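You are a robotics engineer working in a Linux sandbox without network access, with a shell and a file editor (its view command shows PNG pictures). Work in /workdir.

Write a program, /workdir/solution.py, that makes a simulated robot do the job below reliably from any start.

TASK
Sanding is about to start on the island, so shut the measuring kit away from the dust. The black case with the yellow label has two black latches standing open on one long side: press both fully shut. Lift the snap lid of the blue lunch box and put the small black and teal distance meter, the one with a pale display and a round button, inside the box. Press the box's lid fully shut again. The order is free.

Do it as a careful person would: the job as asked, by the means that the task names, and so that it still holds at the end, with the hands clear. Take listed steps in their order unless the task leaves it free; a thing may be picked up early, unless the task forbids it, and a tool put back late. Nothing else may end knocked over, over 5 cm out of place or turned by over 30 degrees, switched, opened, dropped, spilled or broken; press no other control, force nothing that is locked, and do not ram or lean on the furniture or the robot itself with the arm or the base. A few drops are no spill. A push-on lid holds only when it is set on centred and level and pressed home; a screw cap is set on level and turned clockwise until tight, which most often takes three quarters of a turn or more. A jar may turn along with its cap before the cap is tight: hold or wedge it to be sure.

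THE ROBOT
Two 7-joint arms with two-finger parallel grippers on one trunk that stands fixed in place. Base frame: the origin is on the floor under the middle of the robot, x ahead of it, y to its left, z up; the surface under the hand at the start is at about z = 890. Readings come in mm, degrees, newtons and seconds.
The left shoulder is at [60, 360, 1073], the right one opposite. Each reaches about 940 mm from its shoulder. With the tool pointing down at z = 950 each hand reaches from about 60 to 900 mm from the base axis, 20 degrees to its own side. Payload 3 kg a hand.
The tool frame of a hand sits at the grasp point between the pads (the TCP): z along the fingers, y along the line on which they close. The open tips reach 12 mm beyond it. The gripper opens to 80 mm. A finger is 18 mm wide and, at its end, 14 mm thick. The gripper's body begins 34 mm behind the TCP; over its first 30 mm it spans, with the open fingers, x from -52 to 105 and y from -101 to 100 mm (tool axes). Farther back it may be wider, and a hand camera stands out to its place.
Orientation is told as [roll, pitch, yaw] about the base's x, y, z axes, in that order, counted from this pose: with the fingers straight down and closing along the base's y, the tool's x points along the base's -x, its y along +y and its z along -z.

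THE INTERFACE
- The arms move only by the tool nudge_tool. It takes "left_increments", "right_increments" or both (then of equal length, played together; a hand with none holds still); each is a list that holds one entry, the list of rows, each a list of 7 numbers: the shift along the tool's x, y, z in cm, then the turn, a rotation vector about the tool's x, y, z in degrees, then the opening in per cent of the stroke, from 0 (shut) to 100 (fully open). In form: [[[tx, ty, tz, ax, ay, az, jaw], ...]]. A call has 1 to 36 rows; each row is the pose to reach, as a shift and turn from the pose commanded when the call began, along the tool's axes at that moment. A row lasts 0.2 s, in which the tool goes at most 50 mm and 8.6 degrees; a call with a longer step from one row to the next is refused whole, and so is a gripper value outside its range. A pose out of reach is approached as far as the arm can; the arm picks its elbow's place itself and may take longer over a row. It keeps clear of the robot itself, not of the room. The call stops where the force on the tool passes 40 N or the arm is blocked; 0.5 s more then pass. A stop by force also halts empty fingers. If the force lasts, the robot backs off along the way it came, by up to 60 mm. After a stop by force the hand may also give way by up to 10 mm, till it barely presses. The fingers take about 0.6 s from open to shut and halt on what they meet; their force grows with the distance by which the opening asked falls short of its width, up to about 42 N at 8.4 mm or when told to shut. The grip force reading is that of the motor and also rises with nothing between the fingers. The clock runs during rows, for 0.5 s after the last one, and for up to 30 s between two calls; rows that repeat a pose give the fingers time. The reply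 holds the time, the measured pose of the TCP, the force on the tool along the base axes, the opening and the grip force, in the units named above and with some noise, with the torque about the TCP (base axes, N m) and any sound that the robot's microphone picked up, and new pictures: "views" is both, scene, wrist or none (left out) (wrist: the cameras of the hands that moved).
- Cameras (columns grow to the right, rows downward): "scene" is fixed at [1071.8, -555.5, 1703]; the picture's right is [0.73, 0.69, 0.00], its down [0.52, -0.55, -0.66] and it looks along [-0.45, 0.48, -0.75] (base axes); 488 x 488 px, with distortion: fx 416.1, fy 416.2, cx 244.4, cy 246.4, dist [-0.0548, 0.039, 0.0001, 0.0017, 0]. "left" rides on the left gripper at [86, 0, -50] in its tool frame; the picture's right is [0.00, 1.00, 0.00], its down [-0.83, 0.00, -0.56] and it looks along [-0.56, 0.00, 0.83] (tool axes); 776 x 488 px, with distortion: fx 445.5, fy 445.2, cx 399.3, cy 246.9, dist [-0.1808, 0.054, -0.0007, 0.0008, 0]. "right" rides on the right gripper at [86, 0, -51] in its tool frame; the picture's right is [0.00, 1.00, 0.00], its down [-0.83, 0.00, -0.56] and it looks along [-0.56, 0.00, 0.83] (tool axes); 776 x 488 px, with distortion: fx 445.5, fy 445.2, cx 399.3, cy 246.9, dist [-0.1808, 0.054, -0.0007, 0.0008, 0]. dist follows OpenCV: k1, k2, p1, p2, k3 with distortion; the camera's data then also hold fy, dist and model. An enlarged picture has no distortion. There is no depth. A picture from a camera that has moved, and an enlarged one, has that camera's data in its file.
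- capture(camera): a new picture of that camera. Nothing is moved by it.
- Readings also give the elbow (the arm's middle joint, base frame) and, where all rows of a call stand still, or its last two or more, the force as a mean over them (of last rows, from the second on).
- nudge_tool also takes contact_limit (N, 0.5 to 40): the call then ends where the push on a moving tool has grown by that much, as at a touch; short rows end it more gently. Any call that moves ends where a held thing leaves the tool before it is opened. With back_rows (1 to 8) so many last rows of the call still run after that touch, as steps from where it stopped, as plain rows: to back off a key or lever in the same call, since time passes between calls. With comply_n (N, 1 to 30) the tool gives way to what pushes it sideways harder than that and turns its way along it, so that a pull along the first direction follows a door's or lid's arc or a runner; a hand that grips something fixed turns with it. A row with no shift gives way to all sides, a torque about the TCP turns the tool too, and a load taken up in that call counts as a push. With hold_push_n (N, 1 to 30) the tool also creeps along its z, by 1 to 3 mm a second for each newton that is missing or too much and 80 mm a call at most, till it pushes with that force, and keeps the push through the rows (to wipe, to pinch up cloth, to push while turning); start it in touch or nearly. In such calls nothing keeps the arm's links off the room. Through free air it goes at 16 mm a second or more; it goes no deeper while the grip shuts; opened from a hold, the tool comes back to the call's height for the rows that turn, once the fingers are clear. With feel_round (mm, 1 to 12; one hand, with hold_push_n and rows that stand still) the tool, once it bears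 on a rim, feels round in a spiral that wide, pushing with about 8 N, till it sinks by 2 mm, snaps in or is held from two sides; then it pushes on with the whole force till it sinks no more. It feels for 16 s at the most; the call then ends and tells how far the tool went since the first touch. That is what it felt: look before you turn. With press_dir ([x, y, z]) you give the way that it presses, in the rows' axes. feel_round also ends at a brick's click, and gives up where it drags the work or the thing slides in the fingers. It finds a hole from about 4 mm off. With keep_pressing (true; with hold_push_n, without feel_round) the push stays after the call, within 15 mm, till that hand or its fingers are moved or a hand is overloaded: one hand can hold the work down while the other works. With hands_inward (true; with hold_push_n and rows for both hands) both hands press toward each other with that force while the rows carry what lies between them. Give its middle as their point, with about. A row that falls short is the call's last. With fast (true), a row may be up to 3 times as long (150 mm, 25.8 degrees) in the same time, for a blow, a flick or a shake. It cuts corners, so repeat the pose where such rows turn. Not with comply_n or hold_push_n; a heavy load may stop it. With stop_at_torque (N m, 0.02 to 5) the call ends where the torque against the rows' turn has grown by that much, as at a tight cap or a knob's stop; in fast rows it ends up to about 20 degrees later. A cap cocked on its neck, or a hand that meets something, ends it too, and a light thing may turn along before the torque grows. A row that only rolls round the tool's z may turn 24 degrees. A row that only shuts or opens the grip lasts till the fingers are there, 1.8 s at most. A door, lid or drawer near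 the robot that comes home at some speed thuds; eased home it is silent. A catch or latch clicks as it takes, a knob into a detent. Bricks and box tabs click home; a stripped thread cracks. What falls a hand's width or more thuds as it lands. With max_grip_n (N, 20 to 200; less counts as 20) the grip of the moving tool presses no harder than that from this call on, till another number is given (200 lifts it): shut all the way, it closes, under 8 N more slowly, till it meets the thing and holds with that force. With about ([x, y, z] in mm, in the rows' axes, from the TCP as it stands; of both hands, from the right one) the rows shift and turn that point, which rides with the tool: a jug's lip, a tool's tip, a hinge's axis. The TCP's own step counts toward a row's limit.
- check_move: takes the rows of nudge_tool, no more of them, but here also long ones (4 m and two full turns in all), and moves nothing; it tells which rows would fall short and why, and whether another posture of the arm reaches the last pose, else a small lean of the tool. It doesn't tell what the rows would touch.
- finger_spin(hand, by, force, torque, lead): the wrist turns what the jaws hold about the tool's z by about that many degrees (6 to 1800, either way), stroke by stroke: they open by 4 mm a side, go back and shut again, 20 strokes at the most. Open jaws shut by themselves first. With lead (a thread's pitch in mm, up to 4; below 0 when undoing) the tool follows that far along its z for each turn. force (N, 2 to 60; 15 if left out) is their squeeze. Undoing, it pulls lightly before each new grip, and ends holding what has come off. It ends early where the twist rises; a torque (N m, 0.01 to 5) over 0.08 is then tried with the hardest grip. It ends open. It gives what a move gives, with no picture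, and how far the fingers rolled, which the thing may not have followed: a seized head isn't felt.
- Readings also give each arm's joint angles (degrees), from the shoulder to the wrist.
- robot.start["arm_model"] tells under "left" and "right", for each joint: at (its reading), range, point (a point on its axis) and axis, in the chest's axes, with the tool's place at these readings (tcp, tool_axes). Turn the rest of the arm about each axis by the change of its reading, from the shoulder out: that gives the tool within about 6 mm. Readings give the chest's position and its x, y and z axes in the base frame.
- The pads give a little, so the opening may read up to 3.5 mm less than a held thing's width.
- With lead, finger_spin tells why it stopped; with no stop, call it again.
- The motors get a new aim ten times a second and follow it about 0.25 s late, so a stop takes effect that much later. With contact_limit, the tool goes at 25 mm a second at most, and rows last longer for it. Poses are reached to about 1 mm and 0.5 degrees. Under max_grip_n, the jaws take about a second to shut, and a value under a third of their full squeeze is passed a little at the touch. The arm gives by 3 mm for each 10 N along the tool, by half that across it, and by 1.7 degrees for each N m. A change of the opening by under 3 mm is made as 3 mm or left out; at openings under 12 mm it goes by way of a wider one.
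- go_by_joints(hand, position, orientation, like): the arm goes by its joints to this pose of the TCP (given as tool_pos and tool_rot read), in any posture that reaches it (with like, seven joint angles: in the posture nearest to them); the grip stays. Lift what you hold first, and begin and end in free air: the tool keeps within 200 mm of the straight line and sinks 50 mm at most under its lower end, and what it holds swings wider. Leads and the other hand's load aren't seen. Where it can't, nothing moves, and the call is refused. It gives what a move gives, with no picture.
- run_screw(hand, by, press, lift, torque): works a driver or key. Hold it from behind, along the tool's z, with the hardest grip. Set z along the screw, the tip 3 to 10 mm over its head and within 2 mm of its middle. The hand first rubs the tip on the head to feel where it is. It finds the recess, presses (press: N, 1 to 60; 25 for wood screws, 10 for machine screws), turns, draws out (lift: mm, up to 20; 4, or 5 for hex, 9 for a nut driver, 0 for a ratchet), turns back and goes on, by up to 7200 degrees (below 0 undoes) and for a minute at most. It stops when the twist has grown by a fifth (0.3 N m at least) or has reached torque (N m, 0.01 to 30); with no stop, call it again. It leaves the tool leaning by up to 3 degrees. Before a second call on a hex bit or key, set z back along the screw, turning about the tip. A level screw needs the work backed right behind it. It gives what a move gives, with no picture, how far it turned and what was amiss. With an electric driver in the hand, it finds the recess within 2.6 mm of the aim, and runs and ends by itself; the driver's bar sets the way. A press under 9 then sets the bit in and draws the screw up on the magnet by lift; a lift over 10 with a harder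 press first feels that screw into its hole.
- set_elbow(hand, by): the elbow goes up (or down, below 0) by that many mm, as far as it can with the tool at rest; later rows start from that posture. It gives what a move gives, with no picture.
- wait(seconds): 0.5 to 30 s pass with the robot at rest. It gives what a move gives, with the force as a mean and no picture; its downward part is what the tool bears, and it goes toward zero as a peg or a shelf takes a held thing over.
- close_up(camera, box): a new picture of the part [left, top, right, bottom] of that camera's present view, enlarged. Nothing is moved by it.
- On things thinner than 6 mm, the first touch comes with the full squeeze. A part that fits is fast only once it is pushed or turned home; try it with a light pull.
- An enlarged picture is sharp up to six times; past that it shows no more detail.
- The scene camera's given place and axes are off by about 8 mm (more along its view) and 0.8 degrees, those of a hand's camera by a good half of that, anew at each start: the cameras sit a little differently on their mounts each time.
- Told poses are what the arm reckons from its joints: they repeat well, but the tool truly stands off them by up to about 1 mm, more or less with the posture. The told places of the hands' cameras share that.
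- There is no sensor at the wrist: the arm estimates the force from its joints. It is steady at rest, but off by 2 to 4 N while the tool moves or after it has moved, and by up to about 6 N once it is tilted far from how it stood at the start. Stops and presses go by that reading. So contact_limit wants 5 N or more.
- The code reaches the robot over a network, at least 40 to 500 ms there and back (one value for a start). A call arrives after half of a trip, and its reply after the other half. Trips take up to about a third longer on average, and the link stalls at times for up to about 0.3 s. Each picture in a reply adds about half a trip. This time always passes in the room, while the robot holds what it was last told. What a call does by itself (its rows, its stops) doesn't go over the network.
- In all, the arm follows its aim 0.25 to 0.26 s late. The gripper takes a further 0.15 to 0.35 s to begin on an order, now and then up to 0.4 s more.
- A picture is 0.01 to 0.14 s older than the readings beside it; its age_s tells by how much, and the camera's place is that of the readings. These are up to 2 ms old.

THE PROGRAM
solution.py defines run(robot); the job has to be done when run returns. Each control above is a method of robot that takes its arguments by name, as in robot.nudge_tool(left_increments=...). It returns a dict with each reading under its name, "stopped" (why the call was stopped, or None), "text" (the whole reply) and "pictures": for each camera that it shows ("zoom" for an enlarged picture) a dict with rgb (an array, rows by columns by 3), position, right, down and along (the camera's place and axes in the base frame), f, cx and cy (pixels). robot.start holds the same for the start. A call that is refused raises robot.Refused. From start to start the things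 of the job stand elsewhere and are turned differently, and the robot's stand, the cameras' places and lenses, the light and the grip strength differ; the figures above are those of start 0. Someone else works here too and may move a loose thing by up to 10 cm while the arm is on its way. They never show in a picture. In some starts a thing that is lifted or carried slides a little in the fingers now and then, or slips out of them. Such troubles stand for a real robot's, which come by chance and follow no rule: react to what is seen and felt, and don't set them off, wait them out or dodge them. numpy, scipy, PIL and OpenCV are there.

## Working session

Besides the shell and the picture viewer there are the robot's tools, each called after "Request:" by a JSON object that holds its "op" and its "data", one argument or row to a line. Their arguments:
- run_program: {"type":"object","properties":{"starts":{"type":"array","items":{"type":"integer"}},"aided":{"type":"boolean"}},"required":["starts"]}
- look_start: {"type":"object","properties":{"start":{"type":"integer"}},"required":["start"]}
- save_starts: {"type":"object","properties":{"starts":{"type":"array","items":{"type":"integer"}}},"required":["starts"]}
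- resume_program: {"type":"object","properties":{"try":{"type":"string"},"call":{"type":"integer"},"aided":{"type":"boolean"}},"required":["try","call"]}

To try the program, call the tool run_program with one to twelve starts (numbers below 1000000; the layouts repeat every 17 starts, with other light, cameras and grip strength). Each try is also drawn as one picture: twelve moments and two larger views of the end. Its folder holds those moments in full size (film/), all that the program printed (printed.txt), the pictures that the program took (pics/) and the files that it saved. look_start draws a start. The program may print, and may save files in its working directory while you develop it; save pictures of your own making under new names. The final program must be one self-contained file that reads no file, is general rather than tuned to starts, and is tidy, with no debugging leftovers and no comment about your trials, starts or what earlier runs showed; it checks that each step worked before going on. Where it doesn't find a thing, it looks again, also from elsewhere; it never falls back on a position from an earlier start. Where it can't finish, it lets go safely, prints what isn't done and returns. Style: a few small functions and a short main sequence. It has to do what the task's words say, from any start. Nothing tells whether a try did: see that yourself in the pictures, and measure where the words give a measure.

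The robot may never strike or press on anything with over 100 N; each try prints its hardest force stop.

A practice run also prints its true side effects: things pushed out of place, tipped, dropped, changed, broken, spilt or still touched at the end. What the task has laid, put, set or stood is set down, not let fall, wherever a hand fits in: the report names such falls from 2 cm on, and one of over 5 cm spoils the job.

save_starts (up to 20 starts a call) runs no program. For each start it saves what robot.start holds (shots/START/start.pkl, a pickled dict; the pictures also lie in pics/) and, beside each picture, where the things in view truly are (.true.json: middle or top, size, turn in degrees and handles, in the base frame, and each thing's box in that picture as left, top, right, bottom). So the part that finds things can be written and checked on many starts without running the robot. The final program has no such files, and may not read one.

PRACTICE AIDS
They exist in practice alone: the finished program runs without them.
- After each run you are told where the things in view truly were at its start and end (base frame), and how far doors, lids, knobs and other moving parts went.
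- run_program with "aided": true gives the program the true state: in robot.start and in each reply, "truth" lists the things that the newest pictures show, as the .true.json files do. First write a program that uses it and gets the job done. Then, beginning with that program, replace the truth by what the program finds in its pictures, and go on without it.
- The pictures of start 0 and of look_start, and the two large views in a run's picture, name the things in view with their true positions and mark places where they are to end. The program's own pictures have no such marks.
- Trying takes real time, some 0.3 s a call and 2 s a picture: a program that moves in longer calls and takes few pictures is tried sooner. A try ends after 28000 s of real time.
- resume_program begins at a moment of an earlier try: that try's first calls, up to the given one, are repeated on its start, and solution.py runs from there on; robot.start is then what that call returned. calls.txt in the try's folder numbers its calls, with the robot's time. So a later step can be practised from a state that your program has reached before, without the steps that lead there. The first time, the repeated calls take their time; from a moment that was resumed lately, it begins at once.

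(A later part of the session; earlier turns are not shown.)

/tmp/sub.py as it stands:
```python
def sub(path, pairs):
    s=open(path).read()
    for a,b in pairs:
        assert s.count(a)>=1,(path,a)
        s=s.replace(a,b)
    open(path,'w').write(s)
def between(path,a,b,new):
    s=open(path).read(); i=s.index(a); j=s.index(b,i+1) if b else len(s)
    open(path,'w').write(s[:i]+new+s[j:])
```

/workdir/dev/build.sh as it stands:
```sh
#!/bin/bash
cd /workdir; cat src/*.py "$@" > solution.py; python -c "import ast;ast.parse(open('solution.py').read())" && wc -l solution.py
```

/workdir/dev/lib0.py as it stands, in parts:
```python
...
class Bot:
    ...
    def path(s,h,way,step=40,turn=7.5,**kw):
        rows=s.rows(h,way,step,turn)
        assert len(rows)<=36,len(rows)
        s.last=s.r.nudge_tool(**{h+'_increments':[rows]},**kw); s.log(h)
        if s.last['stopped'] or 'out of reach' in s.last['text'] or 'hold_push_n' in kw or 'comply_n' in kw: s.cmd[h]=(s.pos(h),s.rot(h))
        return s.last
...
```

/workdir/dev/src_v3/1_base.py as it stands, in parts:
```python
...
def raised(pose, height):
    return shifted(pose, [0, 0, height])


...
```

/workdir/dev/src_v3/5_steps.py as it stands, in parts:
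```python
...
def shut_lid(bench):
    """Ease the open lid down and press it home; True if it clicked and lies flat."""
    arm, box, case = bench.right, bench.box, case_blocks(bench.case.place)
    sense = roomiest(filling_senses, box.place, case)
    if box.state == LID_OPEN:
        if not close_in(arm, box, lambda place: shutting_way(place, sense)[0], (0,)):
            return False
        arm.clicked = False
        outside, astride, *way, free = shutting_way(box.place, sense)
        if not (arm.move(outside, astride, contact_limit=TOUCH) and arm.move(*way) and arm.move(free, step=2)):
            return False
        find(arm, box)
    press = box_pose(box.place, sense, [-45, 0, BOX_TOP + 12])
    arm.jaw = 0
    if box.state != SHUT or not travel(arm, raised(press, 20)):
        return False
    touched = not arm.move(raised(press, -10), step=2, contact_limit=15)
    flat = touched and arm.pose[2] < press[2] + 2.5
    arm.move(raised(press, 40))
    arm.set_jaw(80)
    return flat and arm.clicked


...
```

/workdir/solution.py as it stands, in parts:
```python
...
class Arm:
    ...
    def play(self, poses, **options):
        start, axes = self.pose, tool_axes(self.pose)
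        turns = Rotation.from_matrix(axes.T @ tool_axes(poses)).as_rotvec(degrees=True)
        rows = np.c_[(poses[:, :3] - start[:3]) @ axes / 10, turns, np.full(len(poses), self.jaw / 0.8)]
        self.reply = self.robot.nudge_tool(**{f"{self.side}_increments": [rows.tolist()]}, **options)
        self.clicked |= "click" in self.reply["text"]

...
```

View /tmp/sheet1.png

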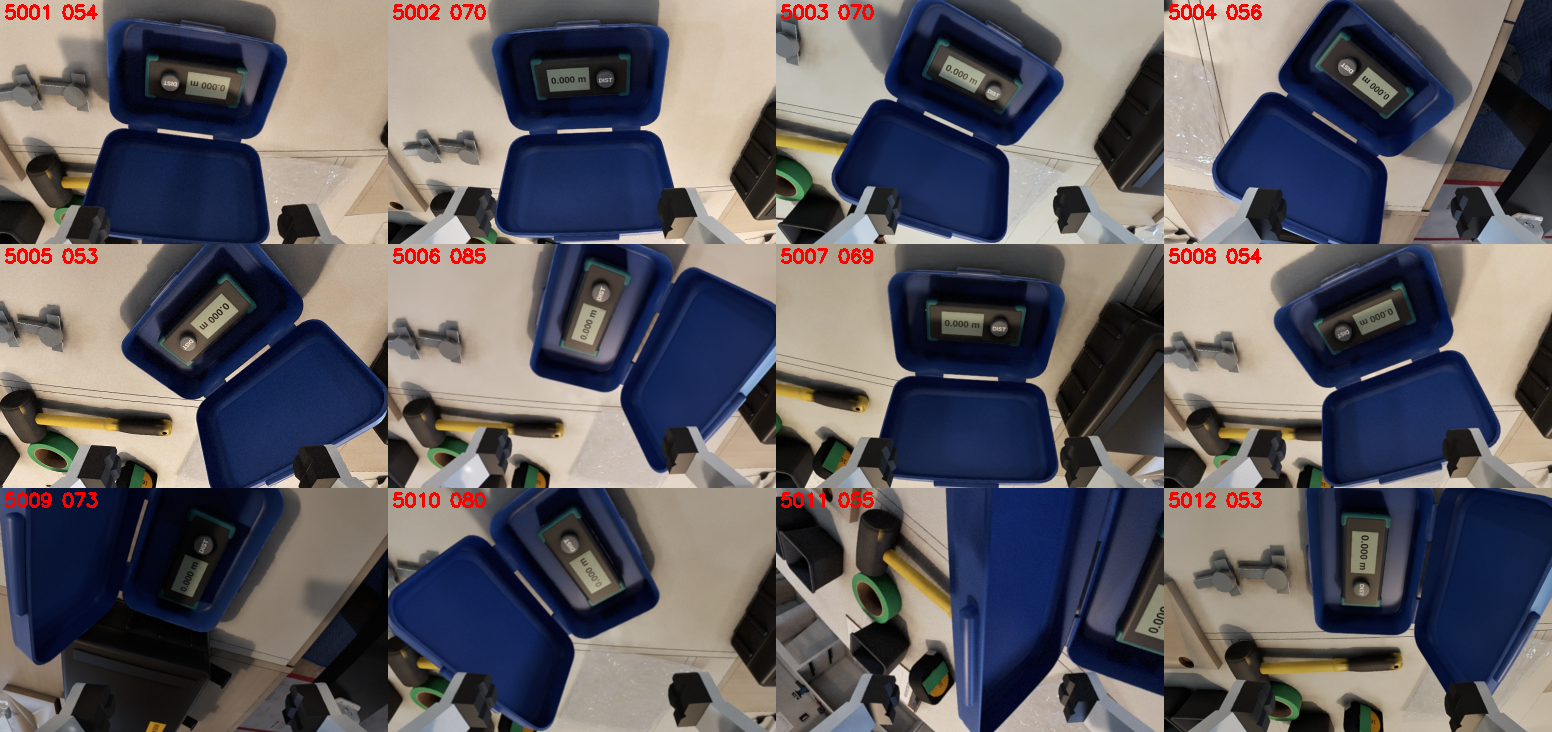

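View /tmp/s1.png

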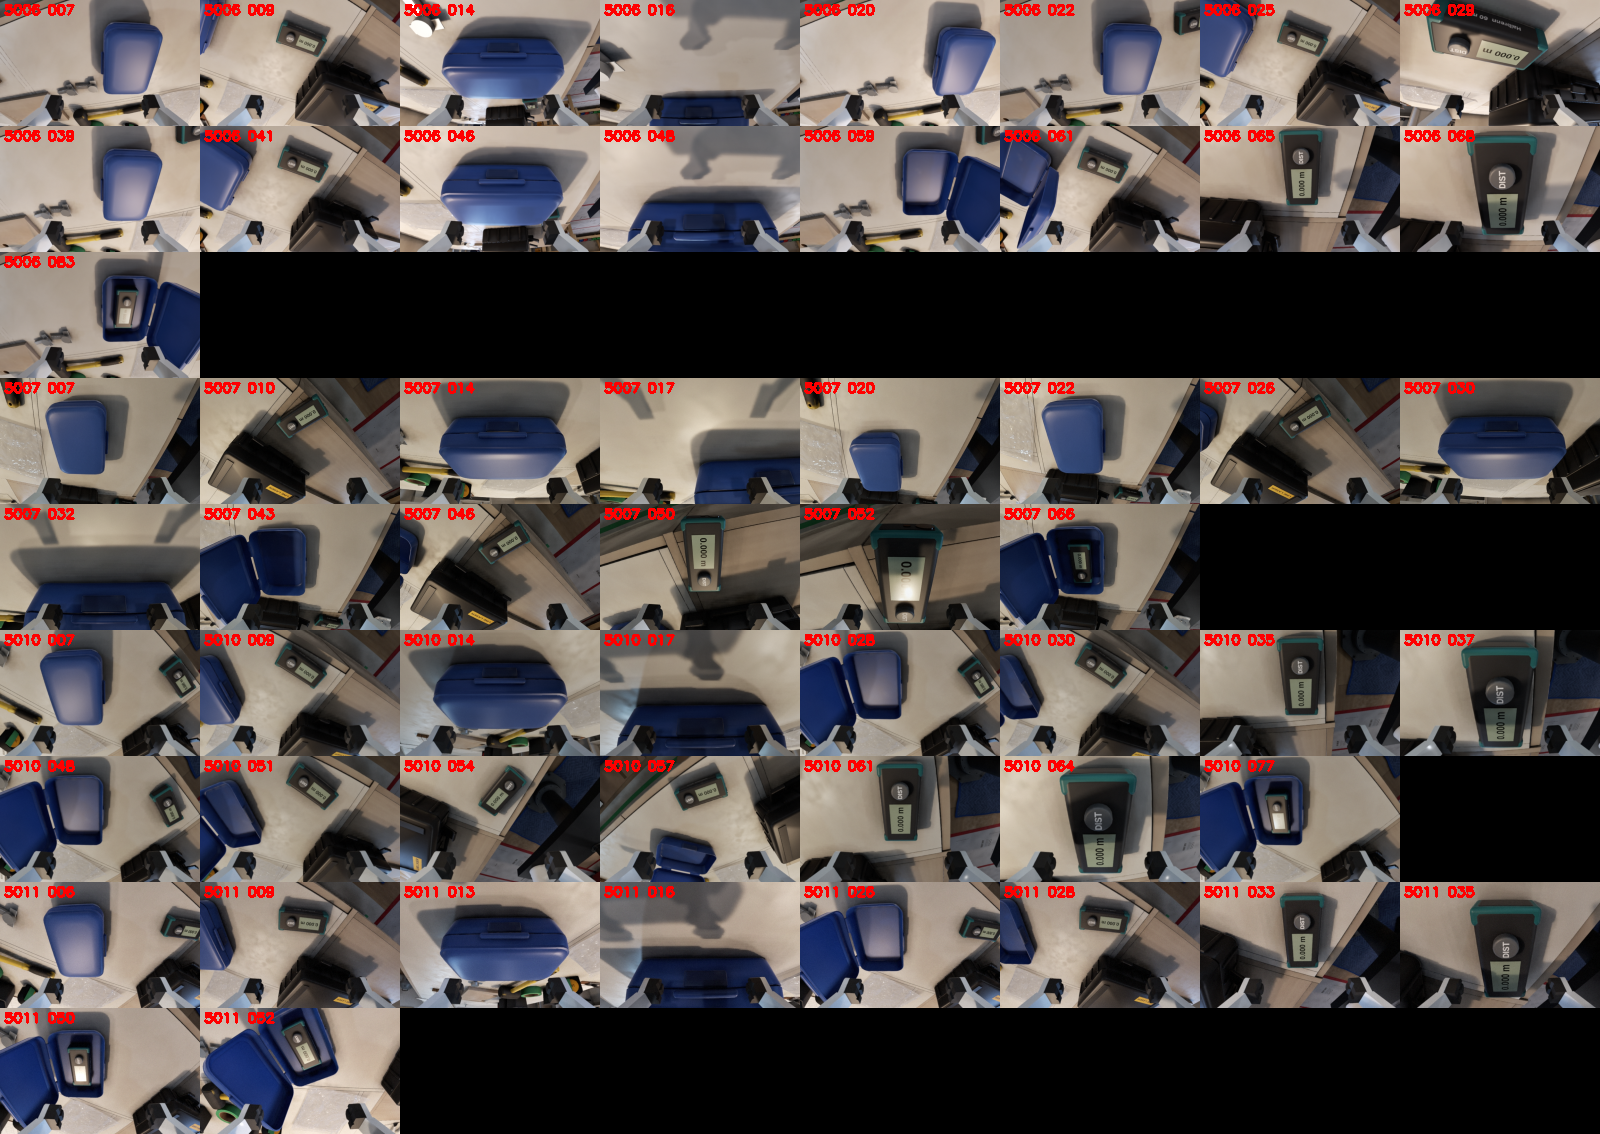

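```bash
cd /workdir && cp solution.py dev/solution_v4.py && sed -n 44,66p runs/038_start5011/calls.txt | tr '\n' ';' | sed 's/ nudge_tool//g'; echo; grep -h -A3 "contact_limit': 15" runs/032_*/log.txt runs/028_*/log.txt | grep "contact_limit': 15" | cut -c1-330 | sed 's/aim.*err/err/' | head -20; dev/build.sh dev/overlay.py
```

```text
44 102.0 s;45 105.2 s;46 108.1 s;47 108.9 s;48 113.5 s;49 116.3 s;50 119.9 s;51 120.8 s;52 122.2 s;53 124.8 s;54 125.5 s;55 130.1 s;56 132.8 s;57 136.9 s;58 137.8 s;59 139.2 s;60 141.6 s;61 142.3 s;62 146.1 s;63 149.1 s;64 149.8 s;65 152.5 s;66 153.4 s;
t 158.6 r n 15 err [0.2, -0.3, 9.8] F [0.2, -0.8, 1.1] w 0.0 27.3 J7 -21.7 {'contact_limit': 15} stopped in row 15 (right hand): the force on the tool changed by as much as was asked; the commanded pose now  
t 147.8 r n 16 err [0.4, -0.1, 9.2] F [0.8, -1.5, 1.8] w 0.0 21.1 J7 -14.1 {'contact_limit': 15} stopped in row 16 (right hand): the force on the tool changed by as much as was asked; the commanded pose now  
t 141.5 r n 15 err [-0.1, -0.5, 10.0] F [-1.4, -0.6, 0.9] w 0.0 17.7 J7 8.7 {'contact_limit': 15} stopped in row 15 (right hand): the force on the tool changed by as much as was asked; the commanded pose now  
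t 132.2 r n 16 err [-0.2, 0.0, 9.7] F [-0.3, 1.3, -0.2] w 0.0 18.9 J7 -2.5 {'contact_limit': 15} stopped in row 16 (right hand): the force on the tool changed by as much as was asked; the commanded pose now  
t 339.7 r n 16 err [0.3, 0.2, 9.7] F [-0.7, -0.9, 0.4] w 0.0 24.6 J7 2.8 {'contact_limit': 15} stopped in row 16 (right hand): the force on the tool changed by as much as was asked; the commanded pose now  
t 148.5 r n 16 err [0.2, -0.7, 9.6] F [-1.3, -0.1, 2.6] w 0.0 29.9 J7 -83.5 {'contact_limit': 15} stopped in row 16 (right hand): the force on the tool changed by as much as was asked; the commanded pose now  
t 155.2 r n 16 err [0.4, -0.7, 9.8] F [-1.0, 1.5, 2.0] w 0.0 34.0 J7 -15.2 {'contact_limit': 15} stopped in row 16 (right hand): the force on the tool changed by as much as was asked; the commanded pose now  
t 132.9 r n 15 err [-0.2, 1.1, 10.0] F [-0.5, 0.6, 0.8] w 0.0 19.4 J7 -71.2 {'contact_limit': 15} stopped in row 15 (right hand): the force on the tool changed by as much as was asked; the commanded pose now  
t 176.5 r n 15 err [0.5, -0.7, 9.8] F [1.4, -0.5, 1.4] w 0.0 29.0 J7 -14.1 {'contact_limit': 15} stopped in row 15 (right hand): the force on the tool changed by as much as was asked; the commanded pose now  
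t 136.2 r n 15 err [0.2, -0.1, 9.7] F [-0.4, -0.7, 0.6] w 0.0 21.7 J7 -24.6 {'contact_limit': 15} stopped in row 15 (right hand): the force on the tool changed by as much as was asked; the commanded pose now  
t 179.7 r n 15 err [0.1, -0.0, 10.4] F [3.1, -0.1, -1.1] w 0.0 22.8 J7 -79.8 {'contact_limit': 15} stopped in row 15 (right hand): the force on the tool changed by as much as was asked; the commanded pose now  
t 124.0 r n 16 err [0.4, 0.1, 10.2] F [-0.7, 0.4, 3.6] w 0.0 18.7 J7 16.5 {'contact_limit': 15} stopped in row 16 (right hand): the force on the tool changed by as much as was asked; the commanded pose now  
t 123.4 r n 16 err [0.1, -0.2, 9.8] F [-0.6, -0.8, 0.8] w 0.0 20.8 J7 1.2 {'contact_limit': 15} stopped in row 16 (right hand): the force on the tool changed by as much as was asked; the commanded pose now  
t 133.3 r n 15 err [0.2, 0.6, 10.0] F [-0.1, -0.9, 1.6] w 0.0 18.9 J7 -71.2 {'contact_limit': 15} stopped in row 15 (right hand): the force on the tool changed by as much as was asked; the commanded pose now  
t 180.9 r n 15 err [-0.1, -0.4, 9.9] F [-0.4, 0.0, 0.4] w 0.0 28.1 J7 -88.3 {'contact_limit': 15} stopped in row 15 (right hand): the force on the tool changed by as much as was asked; the commanded pose now  
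t 147.7 r n 15 err [0.2, 0.1, 9.7] F [-0.3, 1.4, 2.7] w 0.0 16.8 J7 -52.8 {'contact_limit': 15} stopped in row 15 (right hand): the force on the tool changed by as much as was asked; the commanded pose now  
t 122.7 r n 15 err [0.3, -0.0, 9.7] F [0.3, 0.7, 0.8] w 0.0 31.6 J7 39.6 {'contact_limit': 15} stopped in row 15 (right hand): the force on the tool changed by as much as was asked; the commanded pose now  
988 solution.py
```

Request:
{"op": "run_program", "data": {
  "starts": [5011],
  "aided": true
}}

```text
start 5011: the program ran to its end; ended at 183 s after 78 calls; force stops 0; side effects: none; picture: runs/039_start5011/film.png
truly, at the start (base frame, mm): laser case left latch middle [673.0, 221.0, 942.0], turned to 70.0 degrees (shut 0.0, open 70.0); laser case right latch middle [673.0, 59.0, 942.0], turned to 70.0 degrees (shut 0.0, open 70.0); lunch box lid middle [774.0, -297.0, 957.0], turned to -0.0 degrees (shut 0.0, open 105.0); distance meter middle [594.0, -53.0, 906.0], turned -68.0 degrees; lunch box middle [775.0, -299.0, 911.0], turned -150.0 degrees; laser case lid middle [800.0, 140.0, 986.0], turned to -0.0 degrees (shut 0.0, open 105.0); distance meter measure button middle [605.0, -81.0, 926.0], slid to -0.0 (shut 0.0, open 4.0); laser case middle [786.0, 140.0, 922.0], turned -90.0 degrees
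truly, at the end (base frame, mm): laser case left latch middle [693.0, 221.0, 956.0], turned to 0.0 degrees (shut 0.0, open 70.0); laser case right latch middle [693.0, 59.0, 956.0], turned to 0.1 degrees (shut 0.0, open 70.0); lunch box lid middle [771.0, -294.0, 957.0], turned to -0.0 degrees (shut 0.0, open 105.0); lunch box middle [772.0, -296.0, 911.0], turned -150.0 degrees
truly, parts that move: laser case left latch turns from 0 (shut) to 70 (open) degrees: 70 at the start, 0 to 70 on the way, 0 at the end; laser case right latch turns from 0 (shut) to 70 (open) degrees: 70 at the start, 0.1 to 70 on the way, 0.1 at the end; lunch box lid turns from 0 (shut) to 105 (open) degrees: -0 at the start, -0 to 105 on the way, -0 at the end; laser case lid turns from 0 (shut) to 105 (open) degrees: -0 at the start, -0 to -0 on the way, -0 at the end; distance meter measure button slides from 0 (shut) to 4 (open) mm: -0 at the start, -0 to -0 on the way, -0 at the end; third gable blank hole mark slides from 0 (shut) to 9 (open) mm: 0 at the start, 0 to 0 on the way, 0 at the end; yellow tape measure hook slides from 0 (shut) to 75 (open) mm: -0 at the start, -0 to -0 on the way, -0 at the end; first island cupboard left door turns from 0 (shut) to 88 (open) degrees: 0 at the start, 0 to 0 on the way, 0 at the end
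```

```bash
cd /workdir && grep -A12 "shut_lid \[\]" runs/039_start5011/log.txt | grep "^t" | cut -c1-260 | sed 's/J7.*{/{/' ; grep "contact_limit': 15" runs/039_start5011/log.txt | cut -c1-420; cat > solution.py <<'EOF'
def run(robot):
    print(robot.start["text"][:1500])
EOF
```

```text
t 90.8 r n 12 aim [821.7, -379.8, 1087.9, -30.0, 0.0, 30.8] err [0.6, 0.4, 0.7] F [0.7, 0.2, 0.0] w 79.7 0.1 J7 -15.4   
t 91.5 r n 1 aim [822.3, -379.4, 1088.6, -29.9, 0.3, 31.0] err [0.0, -0.1, -0.3] F [1.4, -0.3, 0.1] w 79.7 0.0 {'views': 'wrist'}  
t 94.3 r n 3 aim [828.8, -398.0, 1048.9, -30.0, 0.0, 29.7] err [-0.3, -0.3, 0.1] F [-0.3, -0.3, 0.0] w 79.7 0.1 {'contact_limit': 10}  
t 100.1 r n 26 aim [751.2, -261.9, 983.6, -35.0, 0.0, 29.7] err [-0.1, 0.1, -0.4] F [0.8, 1.1, -2.4] w 80.0 0.0 J7 10.3   
t 103.3 r n 13 aim [739.0, -240.4, 987.5, -35.0, 0.0, 29.7] err [0.0, 0.4, -0.1] F [-0.6, 1.0, -1.2] w 79.7 0.0 J7 11.9   ['heard: click']
t 106.5 r n 12 aim [664.1, -278.8, 1135.0, 0.0, 0.0, 29.7] err [0.4, -0.7, 0.7] F [0.9, -0.6, -1.0] w 79.7 0.1 J7 -22.0   
t 107.2 r n 1 aim [664.5, -279.5, 1135.7, 0.5, 0.1, 29.5] err [0.1, 0.0, -0.1] F [0.9, -0.6, -1.0] w 79.7 0.0 {'views': 'wrist'}  
t 111.5 r n 8 aim [750.5, -259.6, 1052.2, 0.0, 0.0, 29.7] err [0.7, 0.1, -0.2] F [1.9, -0.3, -0.5] w 0.0 25.0 J7 -20.7   
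t 118.1 r n 15 aim [750.5, -259.6, 967.0, 0.0, 0.0, 29.7] err [0.1, 0.1, 10.2] F [0.2, -1.5, -0.5] w 0.0 25.0 J7 -20.7 {'contact_limit': 15} stopped in row 15 (right hand): the force on the tool changed by as much as was asked; the commanded pose now  
```

Request:
{"op": "resume_program", "data": {
  "try": "038_start5011",
  "call": 50
}}

```text
start 5011: the program ran to its end; ended at 120 s after 0 calls; force stops 0; side effects: lunch box lid is still touched; picture: runs/040_start5011/film.png
truly, at the start (base frame, mm): laser case left latch middle [673.0, 221.0, 942.0], turned to 70.0 degrees (shut 0.0, open 70.0); laser case right latch middle [673.0, 59.0, 942.0], turned to 70.0 degrees (shut 0.0, open 70.0); lunch box lid middle [774.0, -297.0, 957.0], turned to -0.0 degrees (shut 0.0, open 105.0); distance meter middle [594.0, -53.0, 906.0], turned -68.0 degrees; lunch box middle [775.0, -299.0, 911.0], turned -150.0 degrees; laser case lid middle [800.0, 140.0, 986.0], turned to -0.0 degrees (shut 0.0, open 105.0); distance meter measure button middle [605.0, -81.0, 926.0], slid to -0.0 (shut 0.0, open 4.0); laser case middle [786.0, 140.0, 922.0], turned -90.0 degrees
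truly, at the end (base frame, mm): laser case left latch middle [673.0, 221.0, 942.0], turned to 70.0 degrees (shut 0.0, open 70.0); laser case right latch middle [673.0, 59.0, 942.0], turned to 70.0 degrees (shut 0.0, open 70.0); lunch box lid middle [772.0, -295.0, 957.0], turned to -0.0 degrees (shut 0.0, open 105.0); distance meter middle [770.0, -296.0, 910.0], turned -149.0 degrees; lunch box middle [773.0, -298.0, 911.0], turned -150.0 degrees; distance meter measure button middle [744.0, -311.0, 930.0], slid to -0.0 (shut 0.0, open 4.0); cup hinge middle [803.0, -532.0, 902.0], turned 174.0 degrees; air bag middle [1072.0, -164.0, 904.0]; cup hinge middle [808.0, -617.0, 902.0], turned -173.0 degrees; rubber mallet middle [985.0, -485.0, 919.0], turned -90.0 degrees; laser case lid middle [800.0, 140.0, 986.0], turned to -0.0 degrees (shut 0.0, open 105.0); laser case middle [786.0, 140.0, 922.0], turned -90.0 degrees; yellow tape measure hook middle [1154.0, -420.0, 901.0], slid to -0.0 (shut 0.0, open 75.0); tape measure middle [1167.0, -404.0, 929.0], turned -130.0 degrees
truly, parts that move: laser case left latch turns from 0 (shut) to 70 (open) degrees: 70 at the start, 70 to 70 on the way, 70 at the end; laser case right latch turns from 0 (shut) to 70 (open) degrees: 70 at the start, 70 to 70 on the way, 70 at the end; lunch box lid turns from 0 (shut) to 105 (open) degrees: -0 at the start, -0 to 105 on the way, -0 at the end; laser case lid turns from 0 (shut) to 105 (open) degrees: -0 at the start, -0 to -0 on the way, -0 at the end; distance meter measure button slides from 0 (shut) to 4 (open) mm: -0 at the start, -0 to -0 on the way, -0 at the end; yellow tape measure hook slides from 0 (shut) to 75 (open) mm: -0 at the start, -0 to -0 on the way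, -0 at the end; first island cupboard left door turns from 0 (shut) to 88 (open) degrees: 0 at the start, 0 to 0 on the way, 0 at the end
clock: 119.9
left_tool_pos: [499.9, 399.8, 1251.5]
left_tool_rot: [0.3, 0.2, 0.2]
left_wrist_force: [0.2, -1.2, 0.8]
left_ft_torque: [0.01, 0.04, 0.32]
left_gripper_width: 80.0
left_finger_force: 0.1
left_joint angles: [-0.7, -20.5, -3.5, 113.6, -1.5, 87.0, -3.6]
left_elbow: [25.9, 365.2, 1397.9]
right_tool_pos: [750.5, -260.7, 976.7]
right_tool_rot: [-0.2, -0.1, 30.2]
right_wrist_force: [-4.5, -1.1, 12.2]
right_ft_torque: [0.02, 0.07, 0.15]
right_gripper_width: 0.0
right_finger_force: 25.4
right_joint angles: [6.4, 31.3, 2.3, 88.2, -1.5, 60.4, -21.2]
right_elbow: [293.1, -331.0, 1299.9]
right joints allow a turn about the tool's z of: [150.0, -200.0]
chest position: [-0.6, 0.2, 1072.8]
chest axes: [[1.0, 0.0, 0.0005], [0.0, 1.0, -0.0001], [-0.0005, 0.0001, 1.0]]
```

```bash
cd /workdir && python - <<'EOF'
import sys; sys.path.insert(0,'/tmp')
from sub import *
sub('/workdir/src/5_steps.py',[("raised(press, -10), step=2, contact_limit=15","raised(press, -18), step=2, contact_limit=15")])
EOF
dev/build.sh && diff dev/solution_v4.py solution.py; grep -c "overlay\|pickle\|truth" solution.py; python -c "import ast;ast.parse(open('solution.py').read());print('ok')"
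```

```text
919 solution.py
829c829
<     touched = not arm.move(raised(press, -10), step=2, contact_limit=15)
---
>     touched = not arm.move(raised(press, -18), step=2, contact_limit=15)
0
ok
```

Request:
{"op": "run_program", "data": {
  "starts": [7017,7018,7019,7020,7021,7022,7023,7024,7025,7026,7027,7028]
}}

```text
start 7017: the program ran to its end; ended at 193 s after 78 calls; force stops 0; side effects: none; picture: runs/041_start7017/film.png
truly, at the start (base frame, mm): laser case left latch middle [673.0, 221.0, 942.0], turned to 70.0 degrees (shut 0.0, open 70.0); laser case right latch middle [673.0, 59.0, 942.0], turned to 70.0 degrees (shut 0.0, open 70.0); lunch box lid middle [774.0, -297.0, 957.0], turned to -0.0 degrees (shut 0.0, open 105.0); distance meter middle [594.0, -53.0, 906.0], turned -68.0 degrees; lunch box middle [775.0, -299.0, 911.0], turned -150.0 degrees; laser case lid middle [800.0, 140.0, 986.0], turned to -0.0 degrees (shut 0.0, open 105.0); distance meter measure button middle [605.0, -81.0, 926.0], slid to -0.0 (shut 0.0, open 4.0); laser case middle [786.0, 140.0, 922.0], turned -90.0 degrees
truly, at the end (base frame, mm): laser case left latch middle [693.0, 221.0, 956.0], turned to 0.0 degrees (shut 0.0, open 70.0); laser case right latch middle [693.0, 59.0, 956.0], turned to 0.1 degrees (shut 0.0, open 70.0); lunch box lid middle [775.0, -297.0, 957.0], turned to -0.0 degrees (shut 0.0, open 105.0); lunch box middle [776.0, -300.0, 911.0], turned -151.0 degrees
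truly, parts that move: laser case left latch turns from 0 (shut) to 70 (open) degrees: 70 at the start, 0 to 70 on the way, 0 at the end; laser case right latch turns from 0 (shut) to 70 (open) degrees: 70 at the start, 0.1 to 70 on the way, 0.1 at the end; lunch box lid turns from 0 (shut) to 105 (open) degrees: -0 at the start, -0 to 105 on the way, -0 at the end; laser case lid turns from 0 (shut) to 105 (open) degrees: -0 at the start, -0 to -0 on the way, -0 at the end; distance meter measure button slides from 0 (shut) to 4 (open) mm: -0 at the start, -0 to -0 on the way, -0 at the end; third gable blank hole mark slides from 0 (shut) to 9 (open) mm: 0 at the start, 0 to 0 on the way, 0 at the end; yellow tape measure hook slides from 0 (shut) to 75 (open) mm: -0 at the start, -0 to -0 on the way, -0 at the end; first island cupboard left door turns from 0 (shut) to 88 (open) degrees: 0 at the start, 0 to 0 on the way, 0 at the end

start 7018: the program ran to its end; ended at 223 s after 79 calls; force stops 0; side effects: none; picture: runs/041_start7018/film.png
truly, at the start (base frame, mm): laser case left latch middle [673.0, 221.0, 942.0], turned to 70.0 degrees (shut 0.0, open 70.0); laser case right latch middle [673.0, 59.0, 942.0], turned to 70.0 degrees (shut 0.0, open 70.0); lunch box lid middle [788.0, -394.0, 957.0], turned to -0.0 degrees (shut 0.0, open 105.0); distance meter middle [758.0, -112.0, 906.0], turned 52.0 degrees; lunch box middle [788.0, -391.0, 911.0], turned -5.0 degrees; laser case lid middle [800.0, 140.0, 986.0], turned to -0.0 degrees (shut 0.0, open 105.0); distance meter measure button middle [776.0, -88.0, 926.0], slid to -0.0 (shut 0.0, open 4.0)
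truly, at the end (base frame, mm): laser case left latch middle [693.0, 221.0, 956.0], turned to 0.1 degrees (shut 0.0, open 70.0); laser case right latch middle [693.0, 59.0, 956.0], turned to 0.1 degrees (shut 0.0, open 70.0); lunch box lid middle [788.0, -394.0, 957.0], turned to -0.0 degrees (shut 0.0, open 105.0); lunch box middle [788.0, -392.0, 911.0], turned -4.0 degrees
truly, parts that move: laser case left latch turns from 0 (shut) to 70 (open) degrees: 70 at the start, 0.1 to 70 on the way, 0.1 at the end; laser case right latch turns from 0 (shut) to 70 (open) degrees: 70 at the start, 0.1 to 70 on the way, 0.1 at the end; lunch box lid turns from 0 (shut) to 105 (open) degrees: -0 at the start, -0 to 105 on the way, -0 at the end; laser case lid turns from 0 (shut) to 105 (open) degrees: -0 at the start, -0 to -0 on the way, -0 at the end; distance meter measure button slides from 0 (shut) to 4 (open) mm: -0 at the start, -0 to -0 on the way, -0 at the end; third gable blank hole mark slides from 0 (shut) to 9 (open) mm: 0 at the start, 0 to 0 on the way, 0 at the end; yellow tape measure hook slides from 0 (shut) to 75 (open) mm: -0 at the start, -0 to -0 on the way, -0 at the end; second gable blank hole mark slides from 0 (shut) to 9 (open) mm: 0 at the start, 0 to 0 on the way, 0 at the end

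start 7019: the program ran to its end; ended at 213 s after 91 calls; force stops 0; side effects: none; picture: runs/041_start7019/film.png
truly, at the start (base frame, mm): laser case left latch middle [673.0, 171.0, 942.0], turned to 70.0 degrees (shut 0.0, open 70.0); laser case right latch middle [673.0, 9.0, 942.0], turned to 70.0 degrees (shut 0.0, open 70.0); lunch box lid middle [640.0, -332.0, 957.0], turned to -0.0 degrees (shut 0.0, open 105.0); distance meter middle [707.0, -126.0, 906.0], turned 46.0 degrees; lunch box middle [639.0, -330.0, 911.0], turned 23.0 degrees; laser case lid middle [800.0, 90.0, 986.0], turned to -0.0 degrees (shut 0.0, open 105.0)
truly, at the end (base frame, mm): laser case left latch middle [693.0, 171.0, 956.0], turned to 0.0 degrees (shut 0.0, open 70.0); laser case right latch middle [693.0, 9.0, 956.0], turned to 0.1 degrees (shut 0.0, open 70.0); lunch box lid middle [641.0, -335.0, 957.0], turned to -0.0 degrees (shut 0.0, open 105.0); lunch box middle [639.0, -332.0, 911.0], turned 25.0 degrees
truly, parts that move: laser case left latch turns from 0 (shut) to 70 (open) degrees: 70 at the start, 0 to 70 on the way, 0 at the end; laser case right latch turns from 0 (shut) to 70 (open) degrees: 70 at the start, 0.1 to 70 on the way, 0.1 at the end; lunch box lid turns from 0 (shut) to 105 (open) degrees: -0 at the start, -0 to 105 on the way, -0 at the end; laser case lid turns from 0 (shut) to 105 (open) degrees: -0 at the start, -0 to -0 on the way, -0 at the end; distance meter measure button slides from 0 (shut) to 4 (open) mm: -0 at the start, -0 to -0 on the way, -0 at the end; third gable blank hole mark slides from 0 (shut) to 9 (open) mm: 0 at the start, 0 to 0 on the way, 0 at the end; second gable blank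 hole mark slides from 0 (shut) to 9 (open) mm: 0 at the start, 0 to 0 on the way, 0 at the end; first gable blank hole mark slides from 0 (shut) to 9 (open) mm: 0 at the start, 0 to 0 on the way, 0 at the end

start 7020: the program ran to its end; ended at 187 s after 78 calls; force stops 0; side effects: none; picture: runs/041_start7020/film.png
truly, at the start (base frame, mm): laser case left latch middle [673.0, 171.0, 942.0], turned to 70.0 degrees (shut 0.0, open 70.0); laser case right latch middle [673.0, 9.0, 942.0], turned to 70.0 degrees (shut 0.0, open 70.0); lunch box lid middle [664.0, -397.0, 957.0], turned to -0.0 degrees (shut 0.0, open 105.0); distance meter middle [664.0, -194.0, 906.0], turned -56.0 degrees; lunch box middle [665.0, -399.0, 911.0], turned -156.0 degrees; laser case lid middle [800.0, 90.0, 986.0], turned to -0.0 degrees (shut 0.0, open 105.0); laser case middle [786.0, 90.0, 922.0], turned -90.0 degrees; distance meter measure button middle [681.0, -219.0, 926.0], slid to -0.0 (shut 0.0, open 4.0)
truly, at the end (base frame, mm): laser case left latch middle [693.0, 171.0, 956.0], turned to 0.0 degrees (shut 0.0, open 70.0); laser case right latch middle [693.0, 9.0, 956.0], turned to 0.1 degrees (shut 0.0, open 70.0); lunch box lid middle [663.0, -399.0, 957.0], turned to -0.0 degrees (shut 0.0, open 105.0); lunch box middle [664.0, -401.0, 911.0], turned -156.0 degrees
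truly, parts that move: laser case left latch turns from 0 (shut) to 70 (open) degrees: 70 at the start, 0 to 70 on the way, 0 at the end; laser case right latch turns from 0 (shut) to 70 (open) degrees: 70 at the start, 0.1 to 70 on the way, 0.1 at the end; lunch box lid turns from 0 (shut) to 105 (open) degrees: -0 at the start, -0 to 105 on the way, -0 at the end; laser case lid turns from 0 (shut) to 105 (open) degrees: -0 at the start, -0 to -0 on the way, -0 at the end; distance meter measure button slides from 0 (shut) to 4 (open) mm: -0 at the start, -0 to -0 on the way, -0 at the end; third gable blank hole mark slides from 0 (shut) to 9 (open) mm: 0 at the start, 0 to 0 on the way, 0 at the end; first island cupboard left door turns from 0 (shut) to 88 (open) degrees: 0 at the start, 0 to 0 on the way, 0 at the end; second gable blank hole mark slides from 0 (shut) to 9 (open) mm: 0 at the start, 0 to 0 on the way, 0 at the end

start 7021: the program ran to its end; ended at 198 s after 79 calls; force stops 0; side effects: none; picture: runs/041_start7021/film.png
truly, at the start (base frame, mm): laser case left latch middle [723.0, 221.0, 942.0], turned to 70.0 degrees (shut 0.0, open 70.0); laser case right latch middle [723.0, 59.0, 942.0], turned to 70.0 degrees (shut 0.0, open 70.0); lunch box lid middle [770.0, -325.0, 957.0], turned to -0.0 degrees (shut 0.0, open 105.0); distance meter middle [685.0, -104.0, 906.0], turned 66.0 degrees; lunch box middle [773.0, -325.0, 911.0], turned -88.0 degrees; distance meter measure button middle [697.0, -77.0, 926.0], slid to -0.0 (shut 0.0, open 4.0); laser case lid middle [850.0, 140.0, 986.0], turned to -0.0 degrees (shut 0.0, open 105.0); laser case middle [836.0, 140.0, 922.0], turned -90.0 degrees
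truly, at the end (base frame, mm): laser case left latch middle [743.0, 221.0, 956.0], turned to 0.0 degrees (shut 0.0, open 70.0); laser case right latch middle [743.0, 59.0, 956.0], turned to 0.1 degrees (shut 0.0, open 70.0); lunch box lid middle [770.0, -326.0, 957.0], turned to -0.0 degrees (shut 0.0, open 105.0); lunch box middle [773.0, -326.0, 911.0], turned -88.0 degrees
truly, parts that move: laser case left latch turns from 0 (shut) to 70 (open) degrees: 70 at the start, 0 to 70 on the way, 0 at the end; laser case right latch turns from 0 (shut) to 70 (open) degrees: 70 at the start, 0.1 to 70 on the way, 0.1 at the end; lunch box lid turns from 0 (shut) to 105 (open) degrees: -0 at the start, -0 to 105 on the way, -0 at the end; distance meter measure button slides from 0 (shut) to 4 (open) mm: -0 at the start, -0 to -0 on the way, -0 at the end; laser case lid turns from 0 (shut) to 105 (open) degrees: -0 at the start, -0 to -0 on the way, -0 at the end; third gable blank hole mark slides from 0 (shut) to 9 (open) mm: 0 at the start, 0 to 0 on the way, 0 at the end; yellow tape measure hook slides from 0 (shut) to 75 (open) mm: -0 at the start, -0 to -0 on the way, -0 at the end; first island cupboard left door turns from 0 (shut) to 88 (open) degrees: 0 at the start, 0 to 0 on the way, 0 at the end

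start 7022: the program ran to its end; ended at 188 s after 78 calls; force stops 0; side effects: none; picture: runs/041_start7022/film.png
truly, at the start (base frame, mm): laser case left latch middle [673.0, 221.0, 942.0], turned to 70.0 degrees (shut 0.0, open 70.0); laser case right latch middle [673.0, 59.0, 942.0], turned to 70.0 degrees (shut 0.0, open 70.0); lunch box lid middle [699.0, -318.0, 957.0], turned to -0.0 degrees (shut 0.0, open 105.0); distance meter middle [623.0, -119.0, 906.0], turned 110.0 degrees; lunch box middle [699.0, -320.0, 911.0], turned 170.0 degrees; laser case lid middle [800.0, 140.0, 986.0], turned to -0.0 degrees (shut 0.0, open 105.0); distance meter measure button middle [613.0, -91.0, 926.0], slid to -0.0 (shut 0.0, open 4.0); laser case middle [786.0, 140.0, 922.0], turned -90.0 degrees
truly, at the end (base frame, mm): laser case left latch middle [693.0, 221.0, 956.0], turned to 0.0 degrees (shut 0.0, open 70.0); laser case right latch middle [693.0, 59.0, 956.0], turned to 0.1 degrees (shut 0.0, open 70.0); lunch box lid middle [700.0, -320.0, 957.0], turned to -0.0 degrees (shut 0.0, open 105.0); lunch box middle [699.0, -322.0, 911.0], turned 170.0 degrees
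truly, parts that move: laser case left latch turns from 0 (shut) to 70 (open) degrees: 70 at the start, 0 to 70 on the way, 0 at the end; laser case right latch turns from 0 (shut) to 70 (open) degrees: 70 at the start, 0.1 to 70 on the way, 0.1 at the end; lunch box lid turns from 0 (shut) to 105 (open) degrees: -0 at the start, -0 to 105 on the way, -0 at the end; laser case lid turns from 0 (shut) to 105 (open) degrees: -0 at the start, -0 to -0 on the way, -0 at the end; distance meter measure button slides from 0 (shut) to 4 (open) mm: -0 at the start, -0 to -0 on the way, -0 at the end; third gable blank hole mark slides from 0 (shut) to 9 (open) mm: 0 at the start, 0 to 0 on the way, 0 at the end; first island cupboard left door turns from 0 (shut) to 88 (open) degrees: 0 at the start, 0 to 0 on the way, 0 at the end; second gable blank hole mark slides from 0 (shut) to 9 (open) mm: 0 at the start, 0 to 0 on the way, 0 at the end

start 7023: the program ran to its end; ended at 183 s after 80 calls; force stops 0; side effects: none; picture: runs/041_start7023/film.png
truly, at the start (base frame, mm): laser case left latch middle [673.0, 171.0, 942.0], turned to 70.0 degrees (shut 0.0, open 70.0); laser case right latch middle [673.0, 9.0, 942.0], turned to 70.0 degrees (shut 0.0, open 70.0); lunch box lid middle [624.0, -409.0, 957.0], turned to -0.0 degrees (shut 0.0, open 105.0); distance meter middle [604.0, -104.0, 906.0], turned 82.0 degrees; lunch box middle [624.0, -412.0, 911.0], turned 174.0 degrees; laser case lid middle [800.0, 90.0, 986.0], turned to -0.0 degrees (shut 0.0, open 105.0); laser case middle [786.0, 90.0, 922.0], turned -90.0 degrees; distance meter measure button middle [608.0, -74.0, 926.0], slid to -0.0 (shut 0.0, open 4.0)
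truly, at the end (base frame, mm): laser case left latch middle [693.0, 171.0, 956.0], turned to 0.0 degrees (shut 0.0, open 70.0); laser case right latch middle [692.0, 9.0, 956.0], turned to 0.1 degrees (shut 0.0, open 70.0); lunch box lid middle [623.0, -414.0, 957.0], turned to -0.0 degrees (shut 0.0, open 105.0); lunch box middle [623.0, -417.0, 911.0], turned 173.0 degrees
truly, parts that move: laser case left latch turns from 0 (shut) to 70 (open) degrees: 70 at the start, 0 to 70 on the way, 0 at the end; laser case right latch turns from 0 (shut) to 70 (open) degrees: 70 at the start, 0.1 to 70 on the way, 0.1 at the end; lunch box lid turns from 0 (shut) to 105 (open) degrees: -0 at the start, -0 to 105 on the way, -0 at the end; laser case lid turns from 0 (shut) to 105 (open) degrees: -0 at the start, -0 to -0 on the way, -0 at the end; distance meter measure button slides from 0 (shut) to 4 (open) mm: -0 at the start, -0 to -0 on the way, -0 at the end; third gable blank hole mark slides from 0 (shut) to 9 (open) mm: 0 at the start, 0 to 0 on the way, 0 at the end; first island cupboard left door turns from 0 (shut) to 88 (open) degrees: 0 at the start, 0 to 0 on the way, 0 at the end; second gable blank hole mark slides from 0 (shut) to 9 (open) mm: 0 at the start, 0 to 0 on the way, 0 at the end

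start 7024: the program ran to its end; ended at 202 s after 77 calls; force stops 0; side effects: none; picture: runs/041_start7024/film.png
truly, at the start (base frame, mm): laser case left latch middle [673.0, 221.0, 942.0], turned to 70.0 degrees (shut 0.0, open 70.0); laser case right latch middle [673.0, 59.0, 942.0], turned to 70.0 degrees (shut 0.0, open 70.0); lunch box lid middle [776.0, -341.0, 957.0], turned to -0.0 degrees (shut 0.0, open 105.0); distance meter middle [592.0, -226.0, 906.0], turned 165.0 degrees; lunch box middle [779.0, -341.0, 911.0], turned -97.0 degrees; distance meter measure button middle [563.0, -218.0, 926.0], slid to -0.0 (shut 0.0, open 4.0); laser case lid middle [800.0, 140.0, 986.0], turned to -0.0 degrees (shut 0.0, open 105.0)
truly, at the end (base frame, mm): laser case left latch middle [693.0, 221.0, 956.0], turned to 0.0 degrees (shut 0.0, open 70.0); laser case right latch middle [693.0, 59.0, 956.0], turned to 0.1 degrees (shut 0.0, open 70.0); lunch box lid middle [777.0, -342.0, 957.0], turned to -0.0 degrees (shut 0.0, open 105.0); lunch box middle [780.0, -343.0, 911.0], turned -96.0 degrees
truly, parts that move: laser case left latch turns from 0 (shut) to 70 (open) degrees: 70 at the start, 0 to 70 on the way, 0 at the end; laser case right latch turns from 0 (shut) to 70 (open) degrees: 70 at the start, 0.1 to 70 on the way, 0.1 at the end; lunch box lid turns from 0 (shut) to 105 (open) degrees: -0 at the start, -0 to 105 on the way, -0 at the end; distance meter measure button slides from 0 (shut) to 4 (open) mm: -0 at the start, -0 to -0 on the way, -0 at the end; laser case lid turns from 0 (shut) to 105 (open) degrees: -0 at the start, -0 to -0 on the way, -0 at the end; third gable blank hole mark slides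 from 0 (shut) to 9 (open) mm: 0 at the start, 0 to 0 on the way, 0 at the end; yellow tape measure hook slides from 0 (shut) to 75 (open) mm: -0 at the start, -0 to -0 on the way, -0 at the end; first island cupboard left door turns from 0 (shut) to 88 (open) degrees: 0 at the start, 0 to 0 on the way, 0 at the end

start 7025: the program ran to its end; ended at 285 s after 111 calls; force stops 0; side effects: none; picture: runs/041_start7025/film.png
truly, at the start (base frame, mm): laser case left latch middle [673.0, 171.0, 942.0], turned to 70.0 degrees (shut 0.0, open 70.0); laser case right latch middle [673.0, 9.0, 942.0], turned to 70.0 degrees (shut 0.0, open 70.0); lunch box lid middle [658.0, -357.0, 957.0], turned to -0.0 degrees (shut 0.0, open 105.0); distance meter middle [763.0, -171.0, 906.0], turned -11.0 degrees; lunch box middle [661.0, -357.0, 911.0], turned -87.0 degrees; laser case lid middle [800.0, 90.0, 986.0], turned to -0.0 degrees (shut 0.0, open 105.0); laser case middle [786.0, 90.0, 922.0], turned -90.0 degrees
truly, at the end (base frame, mm): laser case left latch middle [693.0, 171.0, 956.0], turned to 0.0 degrees (shut 0.0, open 70.0); laser case right latch middle [693.0, 9.0, 956.0], turned to 0.1 degrees (shut 0.0, open 70.0); lunch box lid middle [661.0, -358.0, 957.0], turned to -0.0 degrees (shut 0.0, open 105.0); lunch box middle [663.0, -358.0, 911.0], turned -87.0 degrees
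truly, parts that move: laser case left latch turns from 0 (shut) to 70 (open) degrees: 70 at the start, 0 to 70 on the way, 0 at the end; laser case right latch turns from 0 (shut) to 70 (open) degrees: 70 at the start, 0.1 to 70 on the way, 0.1 at the end; lunch box lid turns from 0 (shut) to 105 (open) degrees: -0 at the start, -0 to 105 on the way, -0 at the end; laser case lid turns from 0 (shut) to 105 (open) degrees: -0 at the start, -0 to -0 on the way, -0 at the end; distance meter measure button slides from 0 (shut) to 4 (open) mm: -0 at the start, -0 to -0 on the way, -0 at the end; third gable blank hole mark slides from 0 (shut) to 9 (open) mm: 0 at the start, 0 to 0 on the way, 0 at the end; first island cupboard left door turns from 0 (shut) to 88 (open) degrees: 0 at the start, 0 to 0 on the way, 0 at the end; yellow tape measure hook slides from 0 (shut) to 75 (open) mm: -0 at the start, -0 to -0 on the way, -0 at the end

start 7026: the program ran to its end; ended at 227 s after 91 calls; force stops 0; side effects: none; picture: runs/041_start7026/film.png
truly, at the start (base frame, mm): laser case left latch middle [673.0, 271.0, 942.0], turned to 70.0 degrees (shut 0.0, open 70.0); laser case right latch middle [673.0, 109.0, 942.0], turned to 70.0 degrees (shut 0.0, open 70.0); lunch box lid middle [793.0, -187.0, 957.0], turned to -0.0 degrees (shut 0.0, open 105.0); distance meter middle [613.0, -215.0, 906.0], turned 18.0 degrees; lunch box middle [796.0, -188.0, 911.0], turned -108.0 degrees; distance meter measure button middle [641.0, -206.0, 926.0], slid to -0.0 (shut 0.0, open 4.0); laser case lid middle [800.0, 190.0, 986.0], turned to -0.0 degrees (shut 0.0, open 105.0)
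truly, at the end (base frame, mm): laser case left latch middle [693.0, 271.0, 956.0], turned to 0.0 degrees (shut 0.0, open 70.0); laser case right latch middle [693.0, 109.0, 956.0], turned to 0.1 degrees (shut 0.0, open 70.0); lunch box lid middle [788.0, -186.0, 957.0], turned to -0.0 degrees (shut 0.0, open 105.0); lunch box middle [790.0, -187.0, 911.0], turned -107.0 degrees
truly, parts that move: laser case left latch turns from 0 (shut) to 70 (open) degrees: 70 at the start, 0 to 70 on the way, 0 at the end; laser case right latch turns from 0 (shut) to 70 (open) degrees: 70 at the start, 0.1 to 70 on the way, 0.1 at the end; lunch box lid turns from 0 (shut) to 105 (open) degrees: -0 at the start, -0 to 105 on the way, -0 at the end; distance meter measure button slides from 0 (shut) to 4 (open) mm: -0 at the start, -0 to -0 on the way, -0 at the end; laser case lid turns from 0 (shut) to 105 (open) degrees: -0 at the start, -0 to -0 on the way, -0 at the end; third gable blank hole mark slides from 0 (shut) to 9 (open) mm: 0 at the start, 0 to 0 on the way, 0 at the end; yellow tape measure hook slides from 0 (shut) to 75 (open) mm: -0 at the start, -0 to -0 on the way, -0 at the end; first island cupboard left door turns from 0 (shut) to 88 (open) degrees: 0 at the start, 0 to 0 on the way, 0 at the end

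start 7027: the program ran to its end; ended at 196 s after 76 calls; force stops 0; side effects: none; picture: runs/041_start7027/film.png
truly, at the start (base frame, mm): laser case left latch middle [723.0, 221.0, 942.0], turned to 70.0 degrees (shut 0.0, open 70.0); laser case right latch middle [723.0, 59.0, 942.0], turned to 70.0 degrees (shut 0.0, open 70.0); lunch box lid middle [735.0, -260.0, 957.0], turned to -0.0 degrees (shut 0.0, open 105.0); distance meter middle [625.0, -26.0, 906.0], turned -32.0 degrees; lunch box middle [737.0, -258.0, 911.0], turned -34.0 degrees; laser case lid middle [850.0, 140.0, 986.0], turned to -0.0 degrees (shut 0.0, open 105.0); distance meter measure button middle [651.0, -42.0, 926.0], slid to -0.0 (shut 0.0, open 4.0)
truly, at the end (base frame, mm): laser case left latch middle [743.0, 221.0, 956.0], turned to 0.0 degrees (shut 0.0, open 70.0); laser case right latch middle [743.0, 59.0, 956.0], turned to 0.1 degrees (shut 0.0, open 70.0); lunch box lid middle [735.0, -259.0, 957.0], turned to -0.0 degrees (shut 0.0, open 105.0); lunch box middle [737.0, -257.0, 911.0], turned -34.0 degrees
truly, parts that move: laser case left latch turns from 0 (shut) to 70 (open) degrees: 70 at the start, 0 to 70 on the way, 0 at the end; laser case right latch turns from 0 (shut) to 70 (open) degrees: 70 at the start, 0.1 to 70 on the way, 0.1 at the end; lunch box lid turns from 0 (shut) to 105 (open) degrees: -0 at the start, -0 to 105 on the way, -0 at the end; laser case lid turns from 0 (shut) to 105 (open) degrees: -0 at the start, -0 to -0 on the way, -0 at the end; distance meter measure button slides from 0 (shut) to 4 (open) mm: -0 at the start, -0 to -0 on the way, -0 at the end; third gable blank hole mark slides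 from 0 (shut) to 9 (open) mm: 0 at the start, 0 to 0 on the way, 0 at the end; first island cupboard left door turns from 0 (shut) to 88 (open) degrees: 0 at the start, 0 to 0 on the way, 0 at the end; second gable blank hole mark slides from 0 (shut) to 9 (open) mm: 0 at the start, 0 to 0 on the way, 0 at the end

start 7028: the program ran to its end; ended at 189 s after 78 calls; force stops 0; side effects: none; picture: runs/041_start7028/film.png
truly, at the start (base frame, mm): laser case left latch middle [673.0, 221.0, 942.0], turned to 70.0 degrees (shut 0.0, open 70.0); laser case right latch middle [673.0, 59.0, 942.0], turned to 70.0 degrees (shut 0.0, open 70.0); lunch box lid middle [763.0, -289.0, 957.0], turned to -0.0 degrees (shut 0.0, open 105.0); distance meter middle [562.0, -178.0, 906.0], turned 60.0 degrees; lunch box middle [765.0, -287.0, 911.0], turned -37.0 degrees; distance meter measure button middle [577.0, -152.0, 926.0], slid to -0.0 (shut 0.0, open 4.0)
truly, at the end (base frame, mm): laser case left latch middle [693.0, 221.0, 956.0], turned to 0.0 degrees (shut 0.0, open 70.0); laser case right latch middle [693.0, 59.0, 956.0], turned to 0.1 degrees (shut 0.0, open 70.0); lunch box lid middle [761.0, -292.0, 957.0], turned to -0.0 degrees (shut 0.0, open 105.0); lunch box middle [762.0, -290.0, 911.0], turned -38.0 degrees
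truly, parts that move: laser case left latch turns from 0 (shut) to 70 (open) degrees: 70 at the start, 0 to 70 on the way, 0 at the end; laser case right latch turns from 0 (shut) to 70 (open) degrees: 70 at the start, 0.1 to 70 on the way, 0.1 at the end; lunch box lid turns from 0 (shut) to 105 (open) degrees: -0 at the start, -0 to 105 on the way, -0 at the end; distance meter measure button slides from 0 (shut) to 4 (open) mm: -0 at the start, -0 to -0 on the way, -0 at the end; laser case lid turns from 0 (shut) to 105 (open) degrees: -0 at the start, -0 to -0 on the way, -0 at the end; third gable blank hole mark slides from 0 (shut) to 9 (open) mm: 0 at the start, 0 to 0 on the way, 0 at the end; yellow tape measure hook slides from 0 (shut) to 75 (open) mm: -0 at the start, -0 to -0 on the way, -0 at the end; first island cupboard left door turns from 0 (shut) to 88 (open) degrees: 0 at the start, 0 to 0 on the way, 0 at the end
```

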